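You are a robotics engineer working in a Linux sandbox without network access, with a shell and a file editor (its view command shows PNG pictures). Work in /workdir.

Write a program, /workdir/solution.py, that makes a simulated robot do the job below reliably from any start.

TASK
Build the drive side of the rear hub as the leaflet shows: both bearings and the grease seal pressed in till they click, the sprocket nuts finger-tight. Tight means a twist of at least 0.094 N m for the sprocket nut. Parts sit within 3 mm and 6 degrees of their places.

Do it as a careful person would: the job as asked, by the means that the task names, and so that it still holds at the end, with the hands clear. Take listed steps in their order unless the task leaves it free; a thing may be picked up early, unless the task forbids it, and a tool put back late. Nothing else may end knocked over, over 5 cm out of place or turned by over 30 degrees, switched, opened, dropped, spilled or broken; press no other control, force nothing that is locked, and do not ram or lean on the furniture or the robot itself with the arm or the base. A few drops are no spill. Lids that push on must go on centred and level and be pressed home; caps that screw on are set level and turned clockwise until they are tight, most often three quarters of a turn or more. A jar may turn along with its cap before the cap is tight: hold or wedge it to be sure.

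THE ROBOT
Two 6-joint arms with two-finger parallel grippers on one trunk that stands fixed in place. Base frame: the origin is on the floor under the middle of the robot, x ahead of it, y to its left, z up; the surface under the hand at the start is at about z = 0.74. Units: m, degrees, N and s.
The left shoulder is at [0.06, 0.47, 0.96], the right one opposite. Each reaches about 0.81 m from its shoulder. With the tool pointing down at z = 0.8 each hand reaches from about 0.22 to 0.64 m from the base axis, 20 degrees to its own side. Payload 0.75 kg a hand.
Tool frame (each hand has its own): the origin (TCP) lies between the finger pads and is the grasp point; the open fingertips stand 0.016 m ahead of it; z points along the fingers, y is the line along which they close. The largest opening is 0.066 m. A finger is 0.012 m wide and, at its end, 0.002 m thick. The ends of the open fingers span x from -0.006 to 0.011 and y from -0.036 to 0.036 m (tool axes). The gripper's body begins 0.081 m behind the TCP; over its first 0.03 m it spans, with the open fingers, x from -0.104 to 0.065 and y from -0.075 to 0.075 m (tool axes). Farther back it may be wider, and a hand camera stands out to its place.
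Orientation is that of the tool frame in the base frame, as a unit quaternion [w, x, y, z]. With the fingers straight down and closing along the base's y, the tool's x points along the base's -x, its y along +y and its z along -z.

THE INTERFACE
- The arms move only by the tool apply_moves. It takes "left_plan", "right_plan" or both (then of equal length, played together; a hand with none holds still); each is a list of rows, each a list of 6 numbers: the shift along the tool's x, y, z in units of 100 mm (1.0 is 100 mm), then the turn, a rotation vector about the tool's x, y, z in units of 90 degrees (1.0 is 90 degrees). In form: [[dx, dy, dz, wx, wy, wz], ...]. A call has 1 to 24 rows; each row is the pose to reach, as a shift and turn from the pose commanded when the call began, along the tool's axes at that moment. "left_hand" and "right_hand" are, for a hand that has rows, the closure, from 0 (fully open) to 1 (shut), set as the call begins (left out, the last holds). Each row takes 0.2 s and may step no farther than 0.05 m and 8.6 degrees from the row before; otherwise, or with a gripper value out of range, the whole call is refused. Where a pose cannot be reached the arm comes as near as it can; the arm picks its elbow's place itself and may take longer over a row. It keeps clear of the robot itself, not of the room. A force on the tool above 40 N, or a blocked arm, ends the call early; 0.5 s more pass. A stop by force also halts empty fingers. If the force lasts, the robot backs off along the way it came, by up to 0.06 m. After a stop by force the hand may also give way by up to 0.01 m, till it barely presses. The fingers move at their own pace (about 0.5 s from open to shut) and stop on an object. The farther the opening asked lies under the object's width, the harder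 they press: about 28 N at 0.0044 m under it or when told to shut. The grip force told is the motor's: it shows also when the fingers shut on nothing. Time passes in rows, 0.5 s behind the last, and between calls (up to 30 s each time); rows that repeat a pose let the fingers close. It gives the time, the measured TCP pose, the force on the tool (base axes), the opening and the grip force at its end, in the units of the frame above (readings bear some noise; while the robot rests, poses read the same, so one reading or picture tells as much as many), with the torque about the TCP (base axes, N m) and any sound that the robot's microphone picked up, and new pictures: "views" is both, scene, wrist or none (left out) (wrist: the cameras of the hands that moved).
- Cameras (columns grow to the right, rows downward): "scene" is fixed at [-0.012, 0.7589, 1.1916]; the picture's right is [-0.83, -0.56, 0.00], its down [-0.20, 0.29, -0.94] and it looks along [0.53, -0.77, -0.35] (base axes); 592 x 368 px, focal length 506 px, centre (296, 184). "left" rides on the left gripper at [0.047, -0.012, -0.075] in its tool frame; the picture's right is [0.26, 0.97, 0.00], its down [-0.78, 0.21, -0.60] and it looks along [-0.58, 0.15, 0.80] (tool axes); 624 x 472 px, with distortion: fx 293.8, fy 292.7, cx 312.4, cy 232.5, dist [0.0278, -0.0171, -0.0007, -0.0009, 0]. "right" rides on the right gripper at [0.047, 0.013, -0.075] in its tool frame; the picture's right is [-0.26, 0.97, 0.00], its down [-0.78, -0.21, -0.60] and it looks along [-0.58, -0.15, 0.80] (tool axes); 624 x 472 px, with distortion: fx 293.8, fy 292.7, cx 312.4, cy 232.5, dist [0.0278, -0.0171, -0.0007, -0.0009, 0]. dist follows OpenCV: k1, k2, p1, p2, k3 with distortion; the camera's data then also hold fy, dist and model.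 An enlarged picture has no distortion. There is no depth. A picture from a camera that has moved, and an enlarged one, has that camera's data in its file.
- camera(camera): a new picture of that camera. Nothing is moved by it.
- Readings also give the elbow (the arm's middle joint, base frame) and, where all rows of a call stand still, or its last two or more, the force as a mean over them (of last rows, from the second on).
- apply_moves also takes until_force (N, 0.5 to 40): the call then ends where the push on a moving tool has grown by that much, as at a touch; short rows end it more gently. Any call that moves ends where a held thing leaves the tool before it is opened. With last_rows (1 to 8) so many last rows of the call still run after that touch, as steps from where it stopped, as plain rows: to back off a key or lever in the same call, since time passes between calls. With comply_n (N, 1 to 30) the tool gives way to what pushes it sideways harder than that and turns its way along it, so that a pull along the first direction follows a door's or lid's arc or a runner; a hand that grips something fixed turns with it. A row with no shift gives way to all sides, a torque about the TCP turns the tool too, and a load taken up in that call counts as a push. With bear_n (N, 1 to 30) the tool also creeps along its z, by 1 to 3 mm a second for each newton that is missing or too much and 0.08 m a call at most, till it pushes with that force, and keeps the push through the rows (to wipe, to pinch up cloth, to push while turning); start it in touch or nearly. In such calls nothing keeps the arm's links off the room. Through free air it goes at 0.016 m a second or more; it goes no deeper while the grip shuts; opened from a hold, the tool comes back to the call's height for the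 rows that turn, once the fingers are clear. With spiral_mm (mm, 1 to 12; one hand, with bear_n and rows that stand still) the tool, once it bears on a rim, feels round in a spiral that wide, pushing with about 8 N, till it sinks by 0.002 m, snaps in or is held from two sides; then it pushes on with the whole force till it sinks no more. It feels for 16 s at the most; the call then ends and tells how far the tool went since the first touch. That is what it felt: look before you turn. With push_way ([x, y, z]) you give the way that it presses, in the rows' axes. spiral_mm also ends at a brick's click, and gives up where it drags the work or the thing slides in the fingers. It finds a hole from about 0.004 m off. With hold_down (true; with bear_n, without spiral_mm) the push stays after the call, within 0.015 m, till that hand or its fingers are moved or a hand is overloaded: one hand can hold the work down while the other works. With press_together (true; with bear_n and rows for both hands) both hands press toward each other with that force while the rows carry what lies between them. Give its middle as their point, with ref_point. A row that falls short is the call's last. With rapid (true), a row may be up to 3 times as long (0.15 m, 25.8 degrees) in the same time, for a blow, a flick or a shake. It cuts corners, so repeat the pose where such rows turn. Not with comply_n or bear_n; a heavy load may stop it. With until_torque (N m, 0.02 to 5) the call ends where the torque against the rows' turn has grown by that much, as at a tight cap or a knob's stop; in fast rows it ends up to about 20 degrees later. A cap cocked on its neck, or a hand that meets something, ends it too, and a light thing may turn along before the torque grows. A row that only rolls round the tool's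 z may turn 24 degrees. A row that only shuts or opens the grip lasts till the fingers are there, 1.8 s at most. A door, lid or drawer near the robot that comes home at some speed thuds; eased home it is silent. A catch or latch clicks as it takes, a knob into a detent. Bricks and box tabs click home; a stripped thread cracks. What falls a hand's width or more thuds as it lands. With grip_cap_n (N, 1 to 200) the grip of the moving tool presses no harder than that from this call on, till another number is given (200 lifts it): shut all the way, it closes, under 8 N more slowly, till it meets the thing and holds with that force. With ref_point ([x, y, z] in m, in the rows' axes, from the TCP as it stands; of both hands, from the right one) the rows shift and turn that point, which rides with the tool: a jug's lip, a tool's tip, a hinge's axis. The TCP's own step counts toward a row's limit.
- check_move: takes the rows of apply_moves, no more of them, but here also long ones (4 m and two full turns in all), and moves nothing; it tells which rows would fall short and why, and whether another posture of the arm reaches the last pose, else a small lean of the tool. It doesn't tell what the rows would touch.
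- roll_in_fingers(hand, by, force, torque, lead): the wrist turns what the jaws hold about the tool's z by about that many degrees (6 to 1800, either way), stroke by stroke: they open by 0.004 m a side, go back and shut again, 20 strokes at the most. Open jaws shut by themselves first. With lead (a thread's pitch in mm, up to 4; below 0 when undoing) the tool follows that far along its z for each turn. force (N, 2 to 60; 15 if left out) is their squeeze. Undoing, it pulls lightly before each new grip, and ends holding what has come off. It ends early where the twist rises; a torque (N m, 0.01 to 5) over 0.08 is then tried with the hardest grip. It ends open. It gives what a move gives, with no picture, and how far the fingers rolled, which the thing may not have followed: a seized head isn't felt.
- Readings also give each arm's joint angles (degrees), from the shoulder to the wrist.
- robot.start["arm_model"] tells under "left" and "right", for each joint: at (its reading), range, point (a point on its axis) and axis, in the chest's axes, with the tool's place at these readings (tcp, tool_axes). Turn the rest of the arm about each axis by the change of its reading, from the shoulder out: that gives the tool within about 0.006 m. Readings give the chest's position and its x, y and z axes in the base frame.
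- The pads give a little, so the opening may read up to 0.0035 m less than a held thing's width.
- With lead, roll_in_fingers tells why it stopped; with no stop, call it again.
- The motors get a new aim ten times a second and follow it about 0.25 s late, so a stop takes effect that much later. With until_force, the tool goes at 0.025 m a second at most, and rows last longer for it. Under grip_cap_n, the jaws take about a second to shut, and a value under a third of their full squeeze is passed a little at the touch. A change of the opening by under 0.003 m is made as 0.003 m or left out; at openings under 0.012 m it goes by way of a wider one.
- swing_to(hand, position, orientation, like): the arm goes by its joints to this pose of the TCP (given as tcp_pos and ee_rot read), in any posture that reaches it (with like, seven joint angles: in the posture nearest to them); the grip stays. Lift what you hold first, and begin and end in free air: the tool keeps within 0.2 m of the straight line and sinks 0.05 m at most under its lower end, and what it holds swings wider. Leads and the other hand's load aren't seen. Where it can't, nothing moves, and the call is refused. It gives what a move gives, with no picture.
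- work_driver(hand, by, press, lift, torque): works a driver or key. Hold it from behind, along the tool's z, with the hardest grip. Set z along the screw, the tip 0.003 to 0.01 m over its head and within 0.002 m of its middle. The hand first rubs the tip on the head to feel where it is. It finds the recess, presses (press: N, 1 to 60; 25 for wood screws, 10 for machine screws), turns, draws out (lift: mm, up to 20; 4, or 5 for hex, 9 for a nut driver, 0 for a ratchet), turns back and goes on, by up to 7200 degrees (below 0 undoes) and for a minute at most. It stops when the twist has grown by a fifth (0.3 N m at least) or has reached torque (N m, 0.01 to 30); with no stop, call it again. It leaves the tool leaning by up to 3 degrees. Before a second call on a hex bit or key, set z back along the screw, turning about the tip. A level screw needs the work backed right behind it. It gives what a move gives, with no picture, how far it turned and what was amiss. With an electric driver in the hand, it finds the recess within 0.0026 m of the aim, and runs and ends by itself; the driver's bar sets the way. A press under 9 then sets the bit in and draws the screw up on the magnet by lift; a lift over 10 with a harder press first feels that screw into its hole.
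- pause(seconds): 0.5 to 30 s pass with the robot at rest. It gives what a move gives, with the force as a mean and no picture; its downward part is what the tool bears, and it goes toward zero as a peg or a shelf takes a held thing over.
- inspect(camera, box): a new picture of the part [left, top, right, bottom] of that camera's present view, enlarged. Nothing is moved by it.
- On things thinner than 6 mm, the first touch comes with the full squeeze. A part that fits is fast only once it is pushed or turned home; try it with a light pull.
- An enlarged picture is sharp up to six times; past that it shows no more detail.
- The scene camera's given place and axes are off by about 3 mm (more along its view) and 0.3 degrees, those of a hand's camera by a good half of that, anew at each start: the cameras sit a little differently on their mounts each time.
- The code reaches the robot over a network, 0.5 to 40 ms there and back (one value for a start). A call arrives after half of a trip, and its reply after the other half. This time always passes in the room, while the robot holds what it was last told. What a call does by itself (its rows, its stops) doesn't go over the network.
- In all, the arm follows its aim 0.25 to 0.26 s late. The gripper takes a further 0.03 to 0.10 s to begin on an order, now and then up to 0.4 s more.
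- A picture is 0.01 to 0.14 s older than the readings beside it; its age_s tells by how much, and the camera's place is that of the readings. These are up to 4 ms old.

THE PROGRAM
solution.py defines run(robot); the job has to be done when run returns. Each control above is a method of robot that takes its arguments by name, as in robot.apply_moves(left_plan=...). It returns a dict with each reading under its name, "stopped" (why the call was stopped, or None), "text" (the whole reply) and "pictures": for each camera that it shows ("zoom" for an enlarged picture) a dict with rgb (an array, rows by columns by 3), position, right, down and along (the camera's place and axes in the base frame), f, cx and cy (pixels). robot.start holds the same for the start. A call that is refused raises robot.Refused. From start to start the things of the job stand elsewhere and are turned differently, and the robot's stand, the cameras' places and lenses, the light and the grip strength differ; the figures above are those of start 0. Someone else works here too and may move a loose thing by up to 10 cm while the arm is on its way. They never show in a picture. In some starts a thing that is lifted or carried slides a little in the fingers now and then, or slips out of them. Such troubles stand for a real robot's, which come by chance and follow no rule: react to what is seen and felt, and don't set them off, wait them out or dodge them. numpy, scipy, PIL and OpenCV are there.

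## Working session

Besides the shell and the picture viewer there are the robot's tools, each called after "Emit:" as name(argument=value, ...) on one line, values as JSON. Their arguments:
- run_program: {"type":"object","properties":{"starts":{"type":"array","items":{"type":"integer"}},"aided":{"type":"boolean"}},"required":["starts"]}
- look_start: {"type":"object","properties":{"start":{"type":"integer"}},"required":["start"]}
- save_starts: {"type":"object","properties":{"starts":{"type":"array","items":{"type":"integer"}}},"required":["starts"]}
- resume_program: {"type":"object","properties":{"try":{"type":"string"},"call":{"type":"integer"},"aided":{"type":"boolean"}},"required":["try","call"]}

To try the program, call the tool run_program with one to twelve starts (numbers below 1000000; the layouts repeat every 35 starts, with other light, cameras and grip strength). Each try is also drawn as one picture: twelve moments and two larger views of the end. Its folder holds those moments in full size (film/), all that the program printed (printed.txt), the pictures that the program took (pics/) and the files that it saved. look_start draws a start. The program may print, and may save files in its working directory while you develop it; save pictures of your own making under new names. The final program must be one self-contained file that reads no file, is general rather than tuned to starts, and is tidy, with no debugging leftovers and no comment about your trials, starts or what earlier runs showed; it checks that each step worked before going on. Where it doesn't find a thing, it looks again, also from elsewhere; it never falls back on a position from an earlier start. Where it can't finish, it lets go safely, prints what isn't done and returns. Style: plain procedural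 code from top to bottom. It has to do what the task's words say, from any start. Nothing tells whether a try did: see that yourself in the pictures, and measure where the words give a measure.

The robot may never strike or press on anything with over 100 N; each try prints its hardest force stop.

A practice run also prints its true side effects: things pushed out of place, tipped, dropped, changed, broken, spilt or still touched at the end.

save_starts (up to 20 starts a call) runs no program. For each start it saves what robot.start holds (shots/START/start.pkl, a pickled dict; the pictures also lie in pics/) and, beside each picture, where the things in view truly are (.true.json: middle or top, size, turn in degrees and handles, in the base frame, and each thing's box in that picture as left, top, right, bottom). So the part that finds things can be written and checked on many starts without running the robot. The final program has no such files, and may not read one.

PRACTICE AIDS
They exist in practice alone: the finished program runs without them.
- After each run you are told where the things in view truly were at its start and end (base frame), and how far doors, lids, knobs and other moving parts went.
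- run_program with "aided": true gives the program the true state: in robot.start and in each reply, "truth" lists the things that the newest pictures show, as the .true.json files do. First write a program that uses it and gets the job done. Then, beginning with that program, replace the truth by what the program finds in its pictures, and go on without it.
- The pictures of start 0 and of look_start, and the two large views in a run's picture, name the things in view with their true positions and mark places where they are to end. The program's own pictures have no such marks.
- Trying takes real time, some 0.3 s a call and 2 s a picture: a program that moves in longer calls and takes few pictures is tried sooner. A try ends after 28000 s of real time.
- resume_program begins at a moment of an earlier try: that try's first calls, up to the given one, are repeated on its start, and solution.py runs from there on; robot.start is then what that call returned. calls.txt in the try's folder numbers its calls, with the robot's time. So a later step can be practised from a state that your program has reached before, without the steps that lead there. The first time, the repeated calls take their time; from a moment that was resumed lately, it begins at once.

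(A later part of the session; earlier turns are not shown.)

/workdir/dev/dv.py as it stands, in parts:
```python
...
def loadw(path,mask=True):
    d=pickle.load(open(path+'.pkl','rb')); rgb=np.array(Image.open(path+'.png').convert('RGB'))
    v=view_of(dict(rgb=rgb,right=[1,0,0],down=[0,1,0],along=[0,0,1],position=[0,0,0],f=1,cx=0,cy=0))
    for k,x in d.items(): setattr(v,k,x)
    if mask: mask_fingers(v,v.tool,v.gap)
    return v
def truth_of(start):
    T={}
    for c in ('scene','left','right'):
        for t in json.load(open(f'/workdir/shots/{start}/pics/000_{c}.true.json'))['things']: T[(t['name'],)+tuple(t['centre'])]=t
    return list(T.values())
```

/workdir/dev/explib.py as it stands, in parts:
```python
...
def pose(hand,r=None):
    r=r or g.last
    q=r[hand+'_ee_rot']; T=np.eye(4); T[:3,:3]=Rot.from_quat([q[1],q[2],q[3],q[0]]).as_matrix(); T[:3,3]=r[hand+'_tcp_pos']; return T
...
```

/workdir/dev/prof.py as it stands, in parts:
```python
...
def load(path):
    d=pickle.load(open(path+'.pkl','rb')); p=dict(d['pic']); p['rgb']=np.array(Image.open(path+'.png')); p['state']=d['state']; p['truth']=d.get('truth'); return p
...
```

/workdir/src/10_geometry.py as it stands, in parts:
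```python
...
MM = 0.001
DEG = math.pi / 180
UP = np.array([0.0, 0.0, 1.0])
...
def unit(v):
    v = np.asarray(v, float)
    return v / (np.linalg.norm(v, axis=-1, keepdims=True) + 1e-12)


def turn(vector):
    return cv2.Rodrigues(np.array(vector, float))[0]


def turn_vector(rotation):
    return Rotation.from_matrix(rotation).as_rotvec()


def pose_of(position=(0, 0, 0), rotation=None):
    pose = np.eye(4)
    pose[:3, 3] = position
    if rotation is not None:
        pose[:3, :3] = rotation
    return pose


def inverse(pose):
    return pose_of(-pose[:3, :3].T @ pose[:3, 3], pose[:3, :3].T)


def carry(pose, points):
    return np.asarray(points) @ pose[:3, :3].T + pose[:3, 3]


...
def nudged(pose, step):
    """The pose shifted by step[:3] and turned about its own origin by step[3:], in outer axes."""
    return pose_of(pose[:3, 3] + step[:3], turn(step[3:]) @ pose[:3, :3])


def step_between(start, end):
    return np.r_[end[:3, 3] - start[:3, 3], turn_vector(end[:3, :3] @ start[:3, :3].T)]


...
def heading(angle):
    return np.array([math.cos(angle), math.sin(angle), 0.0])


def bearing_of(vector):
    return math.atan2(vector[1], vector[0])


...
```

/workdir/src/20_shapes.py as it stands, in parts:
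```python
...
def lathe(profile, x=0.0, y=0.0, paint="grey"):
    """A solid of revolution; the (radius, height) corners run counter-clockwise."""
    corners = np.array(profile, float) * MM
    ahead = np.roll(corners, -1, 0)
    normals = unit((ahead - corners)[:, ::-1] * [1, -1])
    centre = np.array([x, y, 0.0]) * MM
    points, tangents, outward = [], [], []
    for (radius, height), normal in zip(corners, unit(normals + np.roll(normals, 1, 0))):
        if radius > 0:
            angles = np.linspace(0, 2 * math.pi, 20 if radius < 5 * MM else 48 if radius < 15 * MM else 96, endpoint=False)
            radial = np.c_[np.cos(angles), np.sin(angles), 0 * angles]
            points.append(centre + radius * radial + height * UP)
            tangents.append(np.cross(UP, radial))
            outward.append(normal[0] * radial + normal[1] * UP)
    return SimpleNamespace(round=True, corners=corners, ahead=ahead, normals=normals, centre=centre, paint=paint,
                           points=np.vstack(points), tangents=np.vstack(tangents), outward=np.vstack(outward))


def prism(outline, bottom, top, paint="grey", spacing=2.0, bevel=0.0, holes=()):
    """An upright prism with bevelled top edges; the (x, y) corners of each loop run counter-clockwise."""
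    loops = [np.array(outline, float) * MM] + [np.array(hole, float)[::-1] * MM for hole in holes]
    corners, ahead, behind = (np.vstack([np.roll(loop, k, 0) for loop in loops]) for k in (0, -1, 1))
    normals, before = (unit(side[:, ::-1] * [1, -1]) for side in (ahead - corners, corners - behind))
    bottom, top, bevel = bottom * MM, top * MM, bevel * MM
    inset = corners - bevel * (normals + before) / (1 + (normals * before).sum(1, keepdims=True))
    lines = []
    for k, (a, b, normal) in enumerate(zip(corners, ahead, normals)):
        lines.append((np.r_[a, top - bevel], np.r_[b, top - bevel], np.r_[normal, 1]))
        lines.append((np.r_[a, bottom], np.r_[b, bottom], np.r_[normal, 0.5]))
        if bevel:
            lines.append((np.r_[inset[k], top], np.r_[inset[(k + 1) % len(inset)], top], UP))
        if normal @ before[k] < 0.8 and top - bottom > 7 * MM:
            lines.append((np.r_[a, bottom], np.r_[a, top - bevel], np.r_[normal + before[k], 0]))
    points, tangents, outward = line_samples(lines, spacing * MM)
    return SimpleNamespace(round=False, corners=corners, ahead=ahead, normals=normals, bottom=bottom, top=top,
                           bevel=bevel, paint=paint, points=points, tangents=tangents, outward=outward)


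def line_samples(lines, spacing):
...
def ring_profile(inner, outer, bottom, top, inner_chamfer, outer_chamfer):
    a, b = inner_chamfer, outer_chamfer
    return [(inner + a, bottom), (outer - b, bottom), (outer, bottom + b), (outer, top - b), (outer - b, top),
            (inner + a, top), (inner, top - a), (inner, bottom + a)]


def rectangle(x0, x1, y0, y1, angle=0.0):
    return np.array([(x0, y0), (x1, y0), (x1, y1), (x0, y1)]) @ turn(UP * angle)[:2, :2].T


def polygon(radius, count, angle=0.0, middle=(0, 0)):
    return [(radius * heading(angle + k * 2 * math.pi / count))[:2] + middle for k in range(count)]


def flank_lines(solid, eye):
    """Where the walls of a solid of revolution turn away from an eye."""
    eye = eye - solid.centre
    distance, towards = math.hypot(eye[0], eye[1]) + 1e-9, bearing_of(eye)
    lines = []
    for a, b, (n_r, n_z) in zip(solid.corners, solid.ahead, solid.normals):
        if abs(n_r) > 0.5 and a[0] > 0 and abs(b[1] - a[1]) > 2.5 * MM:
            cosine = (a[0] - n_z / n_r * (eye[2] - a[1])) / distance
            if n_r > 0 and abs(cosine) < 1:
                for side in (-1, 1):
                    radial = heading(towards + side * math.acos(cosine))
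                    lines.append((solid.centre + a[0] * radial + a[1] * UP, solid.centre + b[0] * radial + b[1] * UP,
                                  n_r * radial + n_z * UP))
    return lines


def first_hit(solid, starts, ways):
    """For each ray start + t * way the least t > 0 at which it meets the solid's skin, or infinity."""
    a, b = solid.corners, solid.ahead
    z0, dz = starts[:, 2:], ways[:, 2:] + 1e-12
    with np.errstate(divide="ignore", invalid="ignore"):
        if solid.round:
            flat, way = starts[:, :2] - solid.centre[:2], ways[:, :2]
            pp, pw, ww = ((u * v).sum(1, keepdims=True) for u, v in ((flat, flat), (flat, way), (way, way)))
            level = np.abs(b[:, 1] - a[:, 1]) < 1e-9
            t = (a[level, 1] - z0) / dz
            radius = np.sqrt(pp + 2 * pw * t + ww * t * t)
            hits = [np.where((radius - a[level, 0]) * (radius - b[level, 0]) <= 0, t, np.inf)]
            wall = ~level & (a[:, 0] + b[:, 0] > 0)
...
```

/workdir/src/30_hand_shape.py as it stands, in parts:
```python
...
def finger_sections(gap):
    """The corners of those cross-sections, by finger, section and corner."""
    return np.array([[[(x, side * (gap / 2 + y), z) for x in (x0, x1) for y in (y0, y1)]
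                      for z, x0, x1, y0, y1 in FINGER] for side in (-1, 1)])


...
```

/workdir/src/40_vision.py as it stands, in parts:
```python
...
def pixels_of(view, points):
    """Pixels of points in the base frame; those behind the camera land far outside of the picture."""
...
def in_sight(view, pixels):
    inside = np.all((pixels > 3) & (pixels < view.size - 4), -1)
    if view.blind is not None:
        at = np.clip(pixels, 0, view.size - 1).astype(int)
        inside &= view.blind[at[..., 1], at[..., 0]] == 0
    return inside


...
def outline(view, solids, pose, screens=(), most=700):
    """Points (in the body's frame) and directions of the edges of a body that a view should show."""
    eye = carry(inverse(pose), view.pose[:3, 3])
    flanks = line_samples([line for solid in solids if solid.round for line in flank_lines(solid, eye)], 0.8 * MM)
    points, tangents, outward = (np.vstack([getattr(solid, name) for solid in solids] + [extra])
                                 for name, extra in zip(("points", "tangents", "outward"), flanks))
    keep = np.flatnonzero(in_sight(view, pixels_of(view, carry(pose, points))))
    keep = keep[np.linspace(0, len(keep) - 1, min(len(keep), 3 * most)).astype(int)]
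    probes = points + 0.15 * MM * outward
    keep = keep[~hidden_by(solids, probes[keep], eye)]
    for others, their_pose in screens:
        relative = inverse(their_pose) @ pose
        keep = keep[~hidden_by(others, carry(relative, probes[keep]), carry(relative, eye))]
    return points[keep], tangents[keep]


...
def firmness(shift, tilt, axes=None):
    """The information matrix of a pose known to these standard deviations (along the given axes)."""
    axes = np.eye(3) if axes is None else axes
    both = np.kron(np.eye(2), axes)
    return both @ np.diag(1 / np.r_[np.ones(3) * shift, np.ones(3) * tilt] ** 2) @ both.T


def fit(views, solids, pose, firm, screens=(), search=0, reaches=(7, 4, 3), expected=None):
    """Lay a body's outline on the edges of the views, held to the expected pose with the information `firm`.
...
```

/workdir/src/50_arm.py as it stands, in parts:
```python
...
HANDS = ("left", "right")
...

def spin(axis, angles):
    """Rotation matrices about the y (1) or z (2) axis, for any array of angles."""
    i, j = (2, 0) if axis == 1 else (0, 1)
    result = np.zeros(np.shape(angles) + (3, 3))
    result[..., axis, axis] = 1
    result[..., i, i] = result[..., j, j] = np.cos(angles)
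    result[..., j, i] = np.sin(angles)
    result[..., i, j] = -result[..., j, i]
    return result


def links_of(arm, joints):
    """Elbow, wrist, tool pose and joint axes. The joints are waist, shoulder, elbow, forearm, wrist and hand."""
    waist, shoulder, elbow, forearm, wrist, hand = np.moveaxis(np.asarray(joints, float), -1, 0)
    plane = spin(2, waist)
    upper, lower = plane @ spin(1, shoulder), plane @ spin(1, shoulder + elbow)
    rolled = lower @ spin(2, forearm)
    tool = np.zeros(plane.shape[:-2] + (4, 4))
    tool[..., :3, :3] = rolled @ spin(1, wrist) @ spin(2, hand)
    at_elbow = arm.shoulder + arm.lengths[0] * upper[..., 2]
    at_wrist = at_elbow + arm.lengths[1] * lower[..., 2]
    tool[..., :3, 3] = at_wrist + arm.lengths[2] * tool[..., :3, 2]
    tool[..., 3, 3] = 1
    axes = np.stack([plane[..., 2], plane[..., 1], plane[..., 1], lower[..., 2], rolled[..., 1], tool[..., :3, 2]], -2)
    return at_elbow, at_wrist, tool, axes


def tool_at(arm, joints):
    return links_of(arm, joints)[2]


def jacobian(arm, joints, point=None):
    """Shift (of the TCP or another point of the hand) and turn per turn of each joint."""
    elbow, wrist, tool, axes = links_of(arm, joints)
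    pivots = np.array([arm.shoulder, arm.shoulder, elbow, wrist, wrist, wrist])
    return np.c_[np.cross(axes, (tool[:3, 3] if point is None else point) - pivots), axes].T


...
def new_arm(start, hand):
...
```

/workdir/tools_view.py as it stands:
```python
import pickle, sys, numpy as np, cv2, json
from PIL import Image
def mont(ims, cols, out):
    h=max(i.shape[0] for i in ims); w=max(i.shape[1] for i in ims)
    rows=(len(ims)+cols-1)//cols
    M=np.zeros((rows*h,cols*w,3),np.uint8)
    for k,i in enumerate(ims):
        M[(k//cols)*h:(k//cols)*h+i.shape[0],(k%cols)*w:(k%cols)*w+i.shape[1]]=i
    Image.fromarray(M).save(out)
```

View /workdir/pics/m.png

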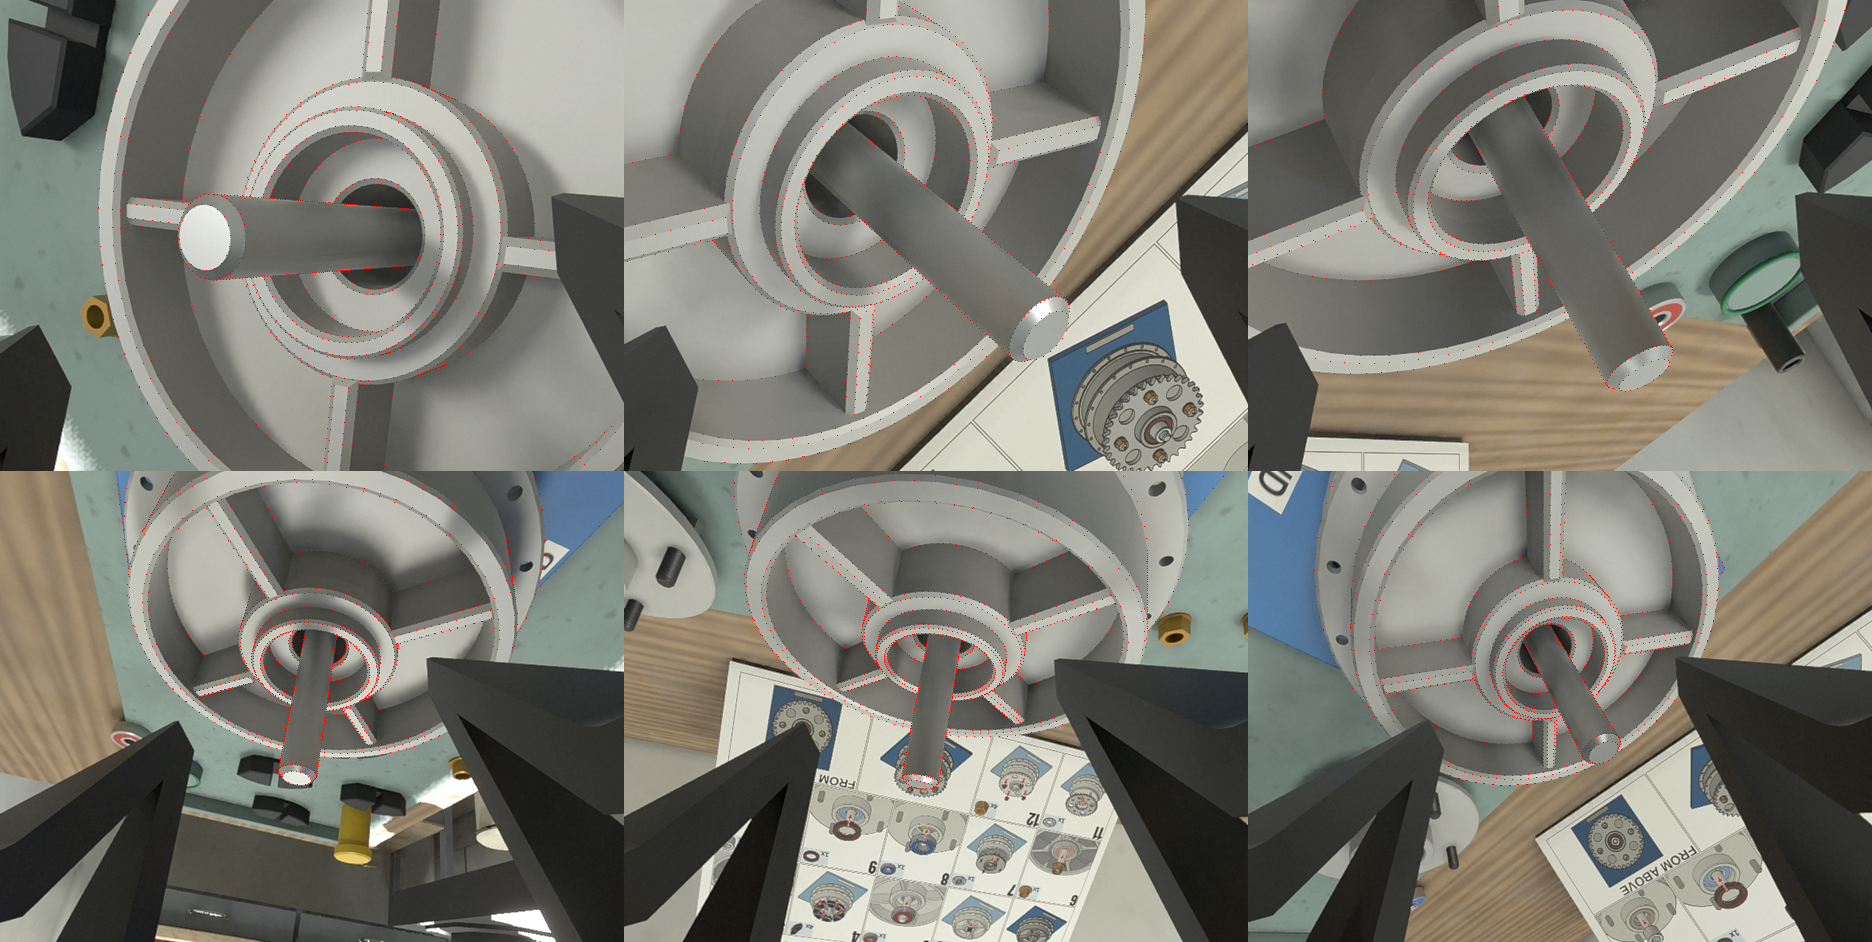

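```bash
cd /workdir && cat > src/45_parts.py <<'EOF'


# ---------------------------------------------------------------- the hub, its tray and the parts

HUB = [lathe([(0, 50), (6, 50), (6, 127.5), (4.5, 129), (0, 129)]),
       lathe([(10.3, 19.5), (75, 19.5), (75, 22.5), (62.5, 22.5), (62.5, 53), (75, 53), (75, 56), (65, 56), (65, 83.3),
              (64.3, 84), (60.1, 84), (58.9, 82.8), (58.9, 61), (29, 61), (29, 79), (28, 80), (23, 80), (23, 85.4),
              (22.3, 86.1), (19.7, 86.1), (18.7, 85.1), (18.7, 74), (11.3, 74), (10.3, 73)]),
       prism(rectangle(-95, 95, -85, 85), 0, 9.7, "blue", spacing=4.1)]
HUB += [prism(rectangle(27, 61, -3.05, 3.05, (45 + 90 * k) * DEG), 61, 81, spacing=2.3, bevel=1.5) for k in range(4)]
TRAY = [prism(rectangle(-190, 115, -380, 400), -9, 0, spacing=10)]
STUDS = [50 * heading(k * 90 * DEG)[:2] for k in range(4)]
RUBBER_HALF = np.array([(-13.55, 3.6), (14, 3.6), (11.9, 15.9), (7.4, 27.1), (0, 37.9), (-13.55, 24.8)])
TEETH = [(radius * heading((k + share) * 2 * math.pi / 34))[:2] for k in range(34)
         for share, radius in ((-0.08, 72.2), (0.08, 72.2), (0.3, 65.5), (0.5, 64.5), (0.7, 65.5))]


def bearing_solids(inner, outer, shield, paint):
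    return [lathe([(inner + 0.7, 0), (shield[0], 0), (shield[1], 0), (outer - 0.8, 0), (outer, 0.8), (outer, 11.2),
                   (outer - 0.8, 12), (shield[1], 12), (shield[0], 12), (inner + 0.7, 12), (inner, 11.3), (inner, 0.7)],
                  paint=paint)]


def kind_of(solids, mass, folds=0, flips=False):
    """`folds` is the number of turns about its axis that leave a part the same, 0 for a round one."""
    points = np.vstack([solid.points for solid in solids])
    skin = points[np.unique(np.round(points / (2.5 * MM)), axis=0, return_index=True)[1]]
    return SimpleNamespace(solids=solids, mass=mass, folds=folds, flips=flips, skin=skin,
                           height=points[:, 2].max(), radius=np.hypot(*points.T[:2]).max())


KINDS = {
    "tube": kind_of([lathe(ring_profile(6.2, 9.75, 0, 46.5, 1, 0.8), paint="black")], 0.06, flips=True),
    "hub bearing": kind_of(bearing_solids(6.15, 18.5, (9, 15.65), "red"), 0.06, flips=True),
    "rubber": kind_of([prism(RUBBER_HALF, 1.1, 20, "black", 1.4, 1.15),
                       prism(RUBBER_HALF[::-1] * [1, -1], 1.1, 20, "black", 1.4, 1.15),
                       prism(rectangle(-12.2, 12.6, -3.6, 3.6), 0, 4.6, "black")], 0.03, 1),
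    "O-ring": kind_of([cord_ring(25, 1.5, "green")], 0.002, flips=True),
    "sleeve": kind_of([lathe([(6.65, 0), (11.2, 0), (11.5, 0.3), (11.5, 2.5), (8.3, 2.5), (8.3, 13.7), (7.5, 14.5),
                              (6.65, 14.5), (6.25, 14.1), (6.25, 0.4)], paint="brass")], 0.015),
    "carrier": kind_of([lathe([(16, 17.3), (62.5, 17.3), (62.5, 20.6), (61.5, 21.6), (26.9, 21.6), (26.9, 38.2),
                               (26.4, 38.7), (20.2, 38.7), (20.2, 19.7), (16, 19.7)])]
                       + [lathe([(0, 21.6), (3.8, 21.6), (3.8, 39.2), (3, 40), (0, 40)], *stud, "black") for stud in STUDS]
                       + [prism(rectangle(32, 57, -3, 3, k * 90 * DEG), 0, 17.3, spacing=4) for k in range(4)], 0.25, 4),
    "carrier bearing": kind_of(bearing_solids(8.55, 20, (11.2, 17.35), "blue"), 0.065, flips=True),
    "seal": kind_of([lathe(ring_profile(12.4, 20, 0, 7.7, 1.2, 0.4), paint="brown")], 0.008, flips=True),
    "collar": kind_of([lathe(ring_profile(6.2, 12, 0, 20, 1, 1))], 0.05, flips=True),
    "sprocket": kind_of([prism(TEETH, 0, 5.9, spacing=3.7, holes=[polygon(27.7, 40)] + [
        polygon(4.4, 12, middle=stud) for stud in STUDS] + [
        polygon(11.3, 24, middle=49 * heading((45 + k * 90) * DEG)[:2]) for k in range(4)])], 0.3, 2),
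    "nut": kind_of([lathe([(4.3, 0), (8.15, 0), (8.15, 1.2), (4.3, 1.2)], paint="brass"),
                    prism(polygon(7.5, 6), 1.2, 10, "brass", 0.9, holes=[polygon(4.3, 20)])], 0.008, 6),
    "driver": kind_of([lathe([(0, 0), (18, 0), (18, 51), (21, 51), (21, 60), (19, 62), (0, 62)], paint="yellow")], 0.08),
}


def table_height():
    return cell.hub[2, 3] - 9 * MM


def obstacles(*ignored):
    return [(HUB + TRAY, cell.hub)] + [(KINDS[thing.kind].solids, thing.pose) for thing in cell.things
                                       if not any(thing is other for other in ignored)]
EOF
python3 - <<'EOF'
s=open('src/20_shapes.py').read()
s=s.replace('''                           points=np.vstack(points), tangents=np.vstack(tangents), outward=np.vstack(outward))


def prism''','''                           points=np.vstack(points), tangents=np.vstack(tangents), outward=np.vstack(outward), cord=0.0)


def cord_ring(radius, cord, paint):
    """A ring of round cord, which shows no edges but its silhouette."""
    solid = lathe(polygon(cord, 6, 30 * DEG, (radius, cord)), paint=paint)
    solid.cord, solid.radius = cord * MM, radius * MM
    return solid


def prism''')
s=s.replace("bevel=bevel, paint=paint, points=points, tangents=tangents, outward=outward)","bevel=bevel, paint=paint, points=points, tangents=tangents, outward=outward, cord=0.0)")
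a=s.index("def flank_lines"); b=s.index("def first_hit")
s=s[:a]+'''def flank_lines(solid, eye):
    """Where the walls of a solid of revolution turn away from an eye."""
    eye = eye - solid.centre
    distance, towards = math.hypot(eye[0], eye[1]) + 1e-9, bearing_of(eye)
    lines = []
    for a, b, (n_r, n_z) in zip(solid.corners, solid.ahead, solid.normals):
        if abs(n_r) > 0.5 and a[0] > 0 and abs(b[1] - a[1]) > 2.5 * MM:
            cosine = (a[0] - n_z / n_r * (eye[2] - a[1])) / distance
            if n_r > 0 and abs(cosine) < 1:
                for side in (-1, 1):
                    radial = heading(towards + side * math.acos(cosine))
                    lines.append((solid.centre + a[0] * radial + a[1] * UP, solid.centre + b[0] * radial + b[1] * UP,
                                  n_r * radial + n_z * UP))
    return lines


def edges_of(solid, eye):
    """Points, directions and outward normals of the edges and silhouettes of a solid for an eye."""
    if solid.cord:
        radial = spin(2, np.arange(0, 360, 3) * DEG)[:, :, 0]
        core, tangents = solid.radius * radial + solid.cord * UP, np.cross(UP, radial)
        outward = unit(np.cross(tangents, eye - core))
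        return [(core + side * solid.cord * outward, tangents, side * outward) for side in (-1, 1)]
    flanks = [line_samples(flank_lines(solid, eye), 1.2 * MM)] if solid.round else []
    return [(solid.points, solid.tangents, solid.outward)] + flanks


'''+s[b:]
open('src/20_shapes.py','w').write(s)
s=open('src/40_vision.py').read()
a=s.index("    flanks = line_samples([line"); b=s.index("    keep = np.flatnonzero(in_sight(view, pixels_of(view, carry(pose, points))))")
s=s[:a]+"    points, tangents, outward = map(np.vstack, zip(*[edges for solid in solids for edges in edges_of(solid, eye)]))\n"+s[b:]
open('src/40_vision.py','w').write(s)
s=open('src/50_arm.py').read()
a=s.index("def spin"); b=s.index("def links_of")
sp=s[a:b]; open('src/50_arm.py','w').write(s[:a]+s[b:])
s=open('src/10_geometry.py').read()
s=s.replace("def turn_vector",sp+"def turn_vector"); open('src/10_geometry.py','w').write(s)
EOF
cat > dev/flex0.py <<'EOF'
from dv import *
NM=dict(distance_tube='tube',hub_bearing='hub bearing',cush_rubber='rubber',sealing_ring='O-ring',flanged_sleeve='sleeve',sprocket_carrier='carrier',carrier_bearing='carrier bearing',grease_seal='seal',axle_collar='collar',rear_sprocket='sprocket',sprocket_nut='nut')
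HUBT={0:(.53,0),5:(.58,0)}
out=[]
for s in (0,5):
    TT=truth_of(s)
    for f in sorted(glob.glob(f'/workdir/runs/015_start{s}/*_[0-4].png')):
        n=os.path.basename(f)[:-7]
        if n.startswith(('fing','driver')): continue
        v=loadw(f[:-4])
        if n in('hub','boss'): S=HUB; ps=[pose_of(np.r_[HUBT[s],.749])]; key='hub'
        else:
            K=KINDS[NM[n]]; S=K.solids; t=[t for t in TT if np.allclose(t['centre'],v.c)][0]; key=os.path.basename(f)[:-6]
            if t['tilt']>3: continue
            ps=[pose_of(np.r_[v.c[:2],.749+{'sprocket':.01,'O-ring':.0142}.get(NM[n],0)],spin(2,(t['yaw']+y)*DEG)) for y in ((90,) if NM[n]=='sprocket' else (0,15,30,45) if NM[n]=='nut' else (0,))]
        g=v.hub@inverse(pose_of(np.r_[HUBT[s],.749]))
        r=max((fit([v],S,g@p,firmness(.003,[1*DEG,1*DEG,4*DEG]),search=v.focal[0]*.04,reaches=(7,5,4,3,3)) for p in ps),key=lambda r:r.share)
        # information in the camera frame
        B=np.kron(np.eye(2),v.pose[:3,:3])
        out.append(dict(s=s,hand=v.hand,key=key,joints=v.joints,seen=inverse(v.pose)@r.pose,firm=r.firm,truth=ps[0],told=v.told,mount=v.mount,share=r.share,round=key!='hub' and K.folds in(0,6)))
print(len(out),np.round(sorted(o['share'] for o in out)[:10],2))
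pickle.dump(out,open('/workdir/dev/flex.pkl','wb'))
EOF
cat > dev/flex1.py <<'EOF'
from dv import *
from scipy.optimize import least_squares
O=[o for o in pickle.load(open('/workdir/dev/flex.pkl','rb')) if o['share']>.5]
def loads(arm,joints):
    elbow, wrist, tool, _ = links_of(arm, joints)
    return -0.9 * sum(jacobian(arm, joints, point)[2] * (np.arange(6) < count) for point, count in (((arm.shoulder + elbow) / 2, 2), ((elbow + wrist) / 2, 3), (wrist + 0.08 * tool[:3, 2], 6)))
for s in (0,5):
  st=pickle.load(open(f'/workdir/shots/{s}/start.pkl','rb'))
  for h in HANDS:
    arm=new_arm(st,h); Q=[o for o in O if o['s']==s and o['hand']==h]
    for o in Q:
        o['tau']=loads(arm,o['joints']); C=np.linalg.inv(o['firm']+firmness(.02,[.2,.2,.2]))*2+np.diag(np.r_[[.35*MM]*3,[.1*DEG]*3]**2)
        if o['round']: C[5,5]+=100
        elif o['key']!='hub': C[5,5]+=(.4*DEG)**2
        o['W']=np.linalg.cholesky(np.linalg.inv(C)).T
    for mode in (0,1,2,3):
        def res(x,raw=False):
            R=[]
            for o in Q:
                q=o['joints']+x[:6]*DEG+(mode in(1,3))*x[12:18]*o['tau']*DEG+(mode>=2)*x[18:24]*np.tanh(o['tau']/0.01)*DEG
                p=pose_of(x[24:27]*MM)@tool_at(arm,q)@nudged(o['told'],x[6:12]*np.r_[[MM]*3,[DEG]*3])@o['seen']
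                m=step_between(o['truth'],p@pose_of(rotation=spin(2,bearing_of((inverse(p)@o['truth'])[:3,0])*o['round'])))
                R.append(m/np.r_[[MM]*3,[DEG]*3] if raw else o['W']@m)
            return np.array(R) if raw else np.r_[np.concatenate(R),x[:6]/4,x[6:9]/2,x[9:12]/.2,x[12:18]/20,x[18:24]/2,x[24:27]/.01]
        r=least_squares(res,np.zeros(27),loss='soft_l1',f_scale=2); x=r.x
        print(s,h,mode,len(Q),'cost %.0f'%r.cost,'rms',np.round(np.sqrt((res(x,1)**2).mean(0))[:3],2),'off',np.round(x[:6],2),'mnt',np.round(x[6:12],2),'c',np.round(x[13:17],2)*(mode%2),'b',np.round(x[19:23],2)*(mode>1))
EOF
cd dev; python3 flex0.py && python3 flex1.py
```

```text
97 [0.5  0.66 0.72 0.74 0.75 0.79 0.79 0.81 0.81 0.81]
0 left 0 24 cost 704 rms [2.33 4.11 0.93] off [ 0.06  0.47  0.55 -2.15 -3.36 -3.64] mnt [ 0.14  1.89 -9.63  0.12 -0.05 -0.02] c [ 0. -0.  0.  0.] b [-0.  0.  0.  0.]
0 left 1 24 cost 568 rms [2.66 3.23 0.95] off [ 0.3   0.05 -2.7  -2.4  -4.15 -2.72] mnt [ 1.95  1.62 -3.66 -0.29 -0.16 -0.02] c [-1.23 13.2  -0.39  6.81] b [ 0. -0.  0. -0.]
0 left 2 24 cost 684 rms [2.55 3.9  0.89] off [ 0.17  0.23  0.46 -2.07 -3.39 -3.4 ] mnt [ 0.67  1.86 -8.6  -0.09 -0.1  -0.02] c [-0.  0. -0.  0.] b [0.06 0.11 0.33 0.33]
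0 left 3 24 cost 546 rms [2.33 3.45 0.86] off [ 0.18 -0.39 -1.64 -2.36 -3.95 -2.93] mnt [ 1.91  0.75 -2.25 -0.26 -0.11 -0.02] c [ -0.89  11.74 -21.96  44.27] b [-0.1  -0.4   0.61 -0.89]
0 right 0 26 cost 224 rms [0.69 1.27 1.06] off [ 0.24  0.57 -0.88 -1.64  1.89  2.12] mnt [ 0.62  1.84  0.04 -0.09  0.01 -0.01] c [-0. -0.  0.  0.] b [-0.  0.  0. -0.]
0 right 1 26 cost 168 rms [0.5  1.16 0.87] off [ 0.22  1.26 -0.41 -1.61  2.08  2.09] mnt [ 0.47  2.09 -2.36 -0.03  0.05 -0.01] c [-0.15 -2.56 -9.36 -0.64] b [ 0.  0. -0.  0.]
0 right 2 26 cost 207 rms [0.59 1.27 1.04] off [ 0.25  0.55 -0.72 -1.65  1.81  2.14] mnt [ 0.56  1.87 -0.97 -0.09  0.06 -0.01] c [ 0.  0.  0. -0.] b [ 0.14 -0.18 -0.2  -0.02]
0 right 3 26 cost 164 rms [0.52 1.17 0.84] off [ 0.22  1.08 -0.36 -1.59  2.08  2.09] mnt [ 0.5   2.05 -2.51 -0.02  0.04 -0.01] c [-0.22 -2.49 -2.59  1.06] b [ 0.27 -0.09 -0.2  -0.06]
5 left 0 25 cost 69 rms [0.47 0.37 0.95] off [-0.64  0.11 -0.21  1.68  0.2   1.63] mnt [ 1.7   1.98  4.06  0.11  0.05 -0.01] c [0. 0. 0. 0.] b [-0.  0. -0.  0.]
5 left 1 25 cost 58 rms [0.52 0.32 0.9 ] off [-0.64  0.74 -0.68  1.68  0.3   1.64] mnt [ 1.72  2.01  3.77  0.11  0.02 -0.01] c [-0.53  0.8   0.95 -1.32] b [ 0.  0. -0.  0.]
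5 left 2 25 cost 68 rms [0.46 0.36 0.95] off [-0.64  0.06 -0.15  1.69  0.21  1.63] mnt [ 1.7   2.    4.26  0.11  0.04 -0.01] c [ 0.  0.  0. -0.] b [ 0.02 -0.04  0.04 -0.  ]
5 left 3 25 cost 58 rms [0.53 0.31 0.9 ] off [-0.64  0.59 -0.55  1.68  0.3   1.64] mnt [ 1.71  2.01  3.77  0.11  0.02 -0.01] c [-0.53  0.79  0.11 -1.48] b [ 0.15 -0.14  0.03  0.01]
5 right 0 22 cost 43 rms [0.29 0.3  0.63] off [ 0.3   0.05  0.   -1.13  0.11  3.8 ] mnt [-1.19 -0.34  0.16 -0.15  0.04  0.01] c [-0. -0. -0.  0.] b [ 0. -0.  0.  0.]
5 right 1 22 cost 41 rms [0.25 0.29 0.65] off [ 0.3   0.16  0.11 -1.15  0.16  3.81] mnt [-1.24 -0.27 -0.38 -0.11  0.04  0.01] c [ 0.01 -0.59 -2.04 -0.7 ] b [-0.  0.  0. -0.]
5 right 2 22 cost 41 rms [0.27 0.3  0.63] off [ 0.3   0.09 -0.02 -1.14  0.1   3.8 ] mnt [-1.24 -0.31 -0.29 -0.12  0.05  0.01] c [-0.  0.  0. -0.] b [ 0.02 -0.01 -0.05 -0.05]
5 right 3 22 cost 39 rms [0.24 0.27 0.65] off [ 0.3   0.09  0.08 -1.16  0.13  3.82] mnt [-1.25 -0.26 -0.33 -0.11  0.04  0.01] c [ 0.03 -0.43 -2.43  4.11] b [ 0.02  0.02  0.01 -0.12]
```

```bash
cd /workdir/dev && cat > flex1.py <<'EOF'
from dv import *
from scipy.optimize import least_squares
O=[o for o in pickle.load(open('/workdir/dev/flex.pkl','rb')) if o['share']>.6]
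def loads(arm,joints):
    elbow, wrist, tool, _ = links_of(arm, joints)
    return -0.9 * sum(jacobian(arm, joints, point)[2] * (np.arange(6) < count) for point, count in (((arm.shoulder + elbow) / 2, 2), ((elbow + wrist) / 2, 3), (wrist + 0.08 * tool[:3, 2], 6)))
U=np.r_[[MM]*3,[DEG]*3]
for s in (0,5):
  st=pickle.load(open(f'/workdir/shots/{s}/start.pkl','rb')); print(st['chest position'],st['chest axes'][0])
  for h in HANDS:
    arm=new_arm(st,h); L0=arm.lengths.copy(); Q=[o for o in O if o['s']==s and o['hand']==h]
    for o in Q:
        o['tau']=loads(arm,o['joints']); C=np.linalg.inv(o['firm']+firmness(.02,[.2,.2,.2]))*2+np.diag(np.r_[[.35*MM]*3,[.1*DEG]*3]**2)
        if o['round']: C[5,5]+=100
        elif o['key']!='hub': C[5,5]+=(.4*DEG)**2
        o['W']=np.linalg.cholesky(np.linalg.inv(C)).T
    J=np.array([o['joints'] for o in Q]); TAU=np.array([o['tau'] for o in Q])
    for mode in ('xy','base','base+flex','xy+flex','xy+len'):
        def res(x,raw=False):
            R=[]; arm.lengths=L0+np.r_[x[24:26],0]*MM*('len' in mode)
            b=x[18:24]*U*([1,1,1,1,1,0] if 'base' in mode else [1,1,1,0,0,0]); B=pose_of(arm.shoulder+b[:3],turn(b[3:]))@pose_of(-arm.shoulder)
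            T=B@tool_at(arm,J+x[:6]*DEG+('flex' in mode)*x[12:18]*TAU*DEG)@nudged(Q[0]['told'],x[6:12]*U)
            for o,t in zip(Q,T):
                p=t@o['seen']
                m=step_between(o['truth'],p@pose_of(rotation=spin(2,bearing_of((inverse(p)@o['truth'])[:3,0])*o['round'])))
                R.append(m/U if raw else o['W']@m)
            return np.array(R) if raw else np.r_[np.concatenate(R),x[:6]/4,x[6:9]/2,x[9:12]/.2,x[12:18]/10,x[18:21]/20,x[21:24]/2,x[24:26]/3]
        r=least_squares(res,np.zeros(26),loss='soft_l1',f_scale=2); x=r.x
        print(s,h,mode,'cost %.0f'%r.cost,'rms',np.round(np.sqrt((res(x,1)**2).mean(0))[:3],2),'off',np.round(x[:6],2),'mnt',np.round(x[6:12],2),'c',np.round(x[13:17],1),'b',np.round(x[18:23],2),np.round(x[24:],1))
EOF
python3 flex1.py
```

```text
[0.0002, 0.0001, 0.9601] [1.0, 0.0004, 0.0]
0 left xy cost 55 rms [0.52 0.26 0.77] off [ 0.84  0.48 -0.46 -2.31 -3.18 -2.86] mnt [ 0.53 -0.91 -0.75 -0.1   0.05 -0.  ] c [-0. -0. -0. -0.] b [-13.63   0.52   2.64   0.     0.  ] [0. 0.]
0 left base cost 39 rms [0.53 0.25 0.56] off [ 0.83  0.04 -0.31 -2.25 -3.13 -2.58] mnt [ 0.94 -0.8  -0.7  -0.12 -0.04 -0.  ] c [-0. -0.  0. -0.] b [-12.87   1.27   0.51  -0.15   0.25] [0. 0.]
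0 left base+flex cost 36 rms [0.49 0.25 0.51] off [ 0.79  0.52 -0.65 -2.2  -3.12 -2.62] mnt [ 0.94 -0.79 -0.7  -0.12 -0.06 -0.  ] c [-0.4  0.7  1.9 -2.1] b [-13.03   1.7    0.95  -0.22   0.2 ] [0. 0.]
0 left xy+flex cost 53 rms [0.51 0.26 0.76] off [ 0.83  0.61 -0.75 -2.32 -3.21 -2.87] mnt [ 0.54 -0.92 -0.89 -0.11  0.04 -0.  ] c [-0.2  1.  -0.3 -2. ] b [-13.47   0.65   2.46   0.     0.  ] [0. 0.]
0 left xy+len cost 55 rms [0.51 0.26 0.78] off [ 0.84  0.49 -0.48 -2.32 -3.18 -2.86] mnt [ 0.54 -0.95 -0.78 -0.11  0.05 -0.  ] c [0. 0. 0. 0.] b [-13.51   0.54   2.77   0.     0.  ] [-0.3 -0.1]
0 right xy cost 37 rms [0.23 0.34 0.6 ] off [ 0.51  0.15 -0.1  -1.63  1.96  2.32] mnt [ 0.68  1.87 -0.91 -0.04 -0.01 -0.01] c [ 0. -0. -0. -0.] b [ 5.39  0.57 -0.31  0.    0.  ] [0. 0.]
0 right base cost 30 rms [0.21 0.31 0.55] off [ 0.51  0.32 -0.12 -1.61  1.95  2.38] mnt [ 0.63  1.91 -0.93 -0.04  0.01 -0.01] c [-0.  0.  0. -0.] b [ 5.01  0.63 -0.58  0.02 -0.22] [0. 0.]
0 right base+flex cost 26 rms [0.19 0.26 0.46] off [ 0.52  1.   -0.33 -1.58  1.95  2.39] mnt [ 0.66  1.97 -0.54 -0.02 -0.   -0.01] c [-0.3  0.   2.4  0.4] b [ 4.62  0.24  0.86  0.1  -0.38] [0. 0.]
0 right xy+flex cost 36 rms [0.21 0.34 0.56] off [ 0.51  0.36 -0.22 -1.63  1.97  2.32] mnt [ 0.7   1.89 -0.76 -0.04 -0.02 -0.01] c [-0.1  0.2  0.6  0.1] b [5.3 0.5 0.2 0.  0. ] [0. 0.]
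0 right xy+len cost 34 rms [0.22 0.28 0.59] off [ 0.52  0.22 -0.12 -1.65  1.92  2.33] mnt [ 0.76  1.87 -0.98 -0.04 -0.03 -0.01] c [-0.  0.  0. -0.] b [ 5.85  0.91  0.49 -0.    0.  ] [-0.8 -0.1]
[-0.0, -0.0001, 0.9598] [1.0, 0.0, 0.0]
5 left xy cost 51 rms [0.34 0.28 0.92] off [-0.48 -0.11 -0.07  1.68  0.28  1.71] mnt [ 1.71  2.02  3.26  0.08  0.03 -0.01] c [0. 0. 0. 0.] b [-0.37 -2.02 -2.14  0.    0.  ] [0. 0.]
5 left base cost 48 rms [0.35 0.27 0.89] off [-0.48 -0.54 -0.01  1.67  0.35  1.73] mnt [ 1.66  2.07  3.19  0.09  0.04 -0.01] c [0. 0. 0. 0.] b [-0.05 -2.31 -2.64  0.2   0.27] [0. 0.]
5 left base+flex cost 45 rms [0.37 0.29 0.9 ] off [-0.48  0.   -0.34  1.67  0.38  1.73] mnt [ 1.65  2.11  3.01  0.1   0.04 -0.01] c [-0.3  0.3 -1.  -1.5] b [-0.26 -2.06 -1.56  0.22  0.27] [0. 0.]
5 left xy+flex cost 47 rms [0.38 0.28 0.93] off [-0.49  0.5  -0.47  1.68  0.3   1.72] mnt [ 1.71  2.08  3.53  0.09  0.02 -0.01] c [-0.4  0.5  1.1 -0.5] b [-0.59 -1.67 -0.63  0.    0.  ] [0. 0.]
5 left xy+len cost 45 rms [0.39 0.27 0.86] off [-0.49  0.03 -0.21  1.67  0.36  1.73] mnt [ 1.58  2.1   3.33  0.1   0.06 -0.01] c [-0. -0. -0.  0.] b [-1.18 -1.28 -0.76 -0.   -0.  ] [-0.4  1.5]
5 right xy cost 32 rms [0.23 0.15 0.63] off [ 0.4   0.08  0.09 -1.15  0.1   3.86] mnt [-1.05 -0.09 -0.03 -0.09  0.    0.01] c [ 0. -0.  0. -0.] b [ 1.16 -0.47  0.61  0.    0.  ] [0. 0.]
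5 right base cost 10 rms [0.17 0.12 0.23] off [ 0.39  0.41 -0.03 -1.19  0.1   4.06] mnt [-0.96 -0.07 -0.21 -0.08 -0.02  0.01] c [ 0. -0.  0.  0.] b [ 0.3   0.34  0.73 -0.14 -0.33] [0. 0.]
5 right base+flex cost 10 rms [0.17 0.11 0.23] off [ 0.39  0.42 -0.04 -1.19  0.09  4.05] mnt [-0.95 -0.07 -0.11 -0.08 -0.02  0.01] c [0.  0.1 0.6 0.2] b [ 0.31  0.34  0.82 -0.13 -0.34] [0. 0.]
5 right xy+flex cost 32 rms [0.23 0.15 0.63] off [ 0.4  -0.02  0.11 -1.15  0.09  3.87] mnt [-1.07 -0.09 -0.08 -0.09  0.01  0.01] c [ 0.1  0.1  0.  -0.4] b [ 1.24 -0.44  0.33  0.    0.  ] [0. 0.]
5 right xy+len cost 31 rms [0.22 0.15 0.63] off [ 0.4   0.08  0.09 -1.15  0.06  3.87] mnt [-0.96 -0.11 -0.17 -0.09 -0.    0.01] c [ 0. -0. -0.  0.] b [ 1.61 -0.25  0.39 -0.    0.  ] [-0.2 -0.6]
```

```bash
cd /workdir/dev && cat > flex2.py <<'EOF'
from dv import *
from scipy.optimize import least_squares
O=[o for o in pickle.load(open('/workdir/dev/flex.pkl','rb')) if o['share']>.6]
U=np.r_[[MM]*3,[DEG]*3]
def fk(arm,J,j3):
    w,s,e,f,p,h=J.T
    up=spin(2,w)@spin(1,s); lo=up@spin(2,np.full(len(J),j3))@spin(1,e); T=np.tile(np.eye(4),(len(J),1,1))
    T[:,:3,:3]=lo@spin(2,f)@spin(1,p)@spin(2,h); T[:,:3,3]=arm.shoulder+arm.lengths[0]*up[...,2]+arm.lengths[1]*lo[...,2]+arm.lengths[2]*T[:,:3,2]; return T
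for s in (0,5):
  st=pickle.load(open(f'/workdir/shots/{s}/start.pkl','rb'))
  for h in HANDS:
    arm=new_arm(st,h); Q=[o for o in O if o['s']==s and o['hand']==h]
    for o in Q:
        C=np.linalg.inv(o['firm']+firmness(.02,[.2,.2,.2]))*2+np.diag(np.r_[[.35*MM]*3,[.1*DEG]*3]**2)
        if o['round']: C[5,5]+=100
        elif o['key']!='hub': C[5,5]+=(.4*DEG)**2
        o['W']=np.linalg.cholesky(np.linalg.inv(C)).T
    J=np.array([o['joints'] for o in Q])
    for mode in ('base','j3','base+j3'):
        def res(x,raw=False):
            R=[]
            b=x[12:18]*U*([1,1,1,1,1,0] if 'base' in mode else [1,1,1,0,0,0]); B=pose_of(arm.shoulder+b[:3],turn(b[3:]))@pose_of(-arm.shoulder)
            T=B@fk(arm,J+x[:6]*DEG,x[18]*DEG*('j3' in mode))@nudged(Q[0]['told'],x[6:12]*U)
            for o,t in zip(Q,T):
                p=t@o['seen']
                m=step_between(o['truth'],p@pose_of(rotation=spin(2,bearing_of((inverse(p)@o['truth'])[:3,0])*o['round'])))
                R.append(m/U if raw else o['W']@m)
            return np.array(R) if raw else np.r_[np.concatenate(R),x[:6]/4,x[6:9]/2,x[9:12]/.2,x[12:15]/20,x[15:19]/2]
        r=least_squares(res,np.zeros(19),loss='soft_l1',f_scale=2); x=r.x
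        print(s,h,mode,'cost %.0f'%r.cost,'rms',np.round(np.sqrt((res(x,1)**2).mean(0))[:3],2),'off',np.round(x[:6],2),'b',np.round(x[12:17],2),np.round(x[18],2))
    if h=='left':
        R=res(x,1); print({o['key'][:9]+o['key'][-1]:np.round(np.median(R[[p['key']==o['key'] for p in Q],2]),1) for o in Q})
EOF
python3 flex2.py
```

```text
0 left base cost 39 rms [0.53 0.25 0.56] off [ 0.83  0.04 -0.31 -2.25 -3.13 -2.58] b [-12.87   1.27   0.51  -0.15   0.25] 0.0
0 left j3 cost 55 rms [0.52 0.26 0.77] off [ 0.82  0.48 -0.46 -2.32 -3.19 -2.86] b [-13.7    0.53   2.78   0.     0.  ] 0.03
0 left base+j3 cost 38 rms [0.53 0.25 0.56] off [ 0.75  0.05 -0.31 -2.27 -3.17 -2.58] b [-13.06   1.32   0.89  -0.15   0.26] 0.09
{'axle_coll1': 0.1, 'cush_rubb1': 0.0, 'cush_rubb2': 0.3, 'distance_1': 0.7, 'flanged_s1': -0.2, 'hub_beari1': -0.3, 'sealing_r1': -1.3, 'sprocket_2': 0.1}
0 right base cost 30 rms [0.21 0.31 0.55] off [ 0.51  0.32 -0.12 -1.61  1.95  2.38] b [ 5.01  0.63 -0.58  0.02 -0.22] 0.0
0 right j3 cost 36 rms [0.21 0.36 0.6 ] off [ 0.53  0.14 -0.09 -1.62  1.97  2.32] b [ 5.37  0.67 -0.4   0.    0.  ] -0.04
0 right base+j3 cost 30 rms [0.22 0.31 0.55] off [ 0.51  0.32 -0.12 -1.61  1.95  2.38] b [ 5.01  0.62 -0.58  0.02 -0.22] 0.01
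5 left base cost 48 rms [0.35 0.27 0.89] off [-0.48 -0.54 -0.01  1.67  0.35  1.73] b [-0.05 -2.31 -2.64  0.2   0.27] 0.0
5 left j3 cost 51 rms [0.34 0.28 0.91] off [-0.49 -0.13 -0.07  1.67  0.29  1.72] b [-0.42 -2.17 -2.3   0.    0.  ] 0.04
5 left base+j3 cost 47 rms [0.34 0.27 0.86] off [-0.49 -0.66  0.01  1.65  0.38  1.75] b [-0.02 -2.57 -3.01  0.22  0.35] 0.07
{'hubb': -0.3, 'cush_rubb2': 0.4, 'distance_1': 1.2, 'sealing_r1': -0.7, 'sprocket_1': 2.0, 'sprocket_2': 0.8}
5 right base cost 10 rms [0.17 0.12 0.23] off [ 0.39  0.41 -0.03 -1.19  0.1   4.06] b [ 0.3   0.34  0.73 -0.14 -0.33] 0.0
5 right j3 cost 32 rms [0.22 0.18 0.64] off [ 0.43  0.09  0.09 -1.14  0.1   3.86] b [ 1.16 -0.47  0.7   0.    0.  ] -0.05
5 right base+j3 cost 10 rms [0.16 0.12 0.23] off [ 0.4   0.41 -0.03 -1.19  0.1   4.05] b [ 0.3   0.34  0.75 -0.14 -0.32] -0.01
```

```bash
cd /workdir/dev && python3 -c "
from dv import *
for s in range(20):
    T=truth_of(s); ring=[t for t in T if t['name']=='sealing ring']; hub=np.array(ring[0]['centre'][:2])-[.07,.3] if ring else np.zeros(2)
    print(s,np.round(hub,2),len(T),'; '.join('%s t%d (%d,%d) z%d'%(t['name'].split()[-1 if 'bearing' not in t['name'] else 0][:6],t['tilt'],*np.round((t['centre'][:2]-hub)*1000),round(t['centre'][2]*1000-749)) for t in T if t['tilt']>2 or t['foot_top_z'][0]<.747))
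"
```

```text
0 [0.53 0.  ] 16 carrie t22 (127,-305) z4
1 [0.48 0.1 ] 16 sleeve t106 (-207,219) z1; hub t24 (126,207) z4; carrie t25 (124,-354) z5
2 [0.53 0.1 ] 16 tube t90 (161,191) z1; collar t90 (142,235) z3; hub t19 (-201,64) z2
3 [0.53 0.1 ] 16 tube t90 (-228,254) z1; sleeve t36 (-198,121) z3; carrie t16 (134,-309) z2
4 [0.48 0.  ] 16 sleeve t34 (128,196) z3; seal t25 (123,-325) z3; nut t90 (-206,80) z-3
5 [0.58 0.  ] 16 rubber t26 (-199,268) z7; collar t30 (-201,63) z5; hub t25 (126,270) z4
6 [0.48 0.  ] 16 
7 [0.58 0.15] 16 rubber t29 (-201,118) z6
8 [0.48 0.  ] 16 hub t24 (127,313) z4; carrie t0 (27,-413) z-3
9 [0.53 0.1 ] 16 rubber t90 (-214,283) z5; nut t90 (135,12) z-3; nut t90 (-203,-9) z-3
10 [0.48 0.15] 16 rubber t26 (132,64) z5
11 [0.48 0.1 ] 16 tube t90 (-219,17) z1; carrie t24 (125,-305) z4
12 [0.53 0.  ] 16 tube t90 (-223,104) z1; carrie t20 (129,-293) z3; nut t90 (-201,56) z-3
13 [0.48 0.2 ] 16 rubber t16 (-204,160) z7; sleeve t46 (-196,-76) z4; seal t0 (-6,-437) z-5
14 [0.53 0.05] 16 carrie t0 (-41,-432) z-3
15 [0.53 0.05] 16 rubber t32 (-198,212) z7; sleeve t31 (-199,-104) z3; hub t31 (-193,130) z5
16 [0.48 0.  ] 16 
17 [0.58 0.05] 16 tube t90 (151,361) z1; collar t90 (142,218) z3; hub t25 (-196,151) z4; seal t0 (-65,-420) z-5
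18 [ 0.48 -0.05] 16 collar t90 (-208,220) z3; carrie t0 (109,-412) z-3
19 [ 0.53 -0.05] 16 collar t90 (-211,31) z3
```

```bash
cd /workdir/dev && python3 -c "
from dv import *
ims=[]
for s in (0,5):
  for h in HANDS:
    for n in ('66_-1','66_1','10_-1'):
        v=loadw(f'/workdir/runs/015_start{s}/fing_{h}_{n}'); im=(255*(v.rgb/255.)**0.6).astype(np.uint8).copy()
        for f in pixels_of(v,carry(v.tool,finger_sections(v.gap))):
            for a,b in zip(f[:2],f[1:3]):
                for k in range(4): cv2.line(im,tuple(np.round(a[k]).astype(int)),tuple(np.round(b[k]).astype(int)),(255,0,0),1)
            cv2.polylines(im,[np.round(f[0][[0,1,3,2]]).astype(np.int32)],True,(0,255,0),1)
        cv2.putText(im,'%d %s gap %.1f %.1fpx/mm'%(s,h,v.gap*1000,v.focal[0]/105),(5,20),0,.7,(255,255,0),2)
        ims.append(cv2.resize(im,(468,354),interpolation=cv2.INTER_AREA))
mont(ims,3,'/workdir/pics/m.png')"
```

```text
(no output)
```

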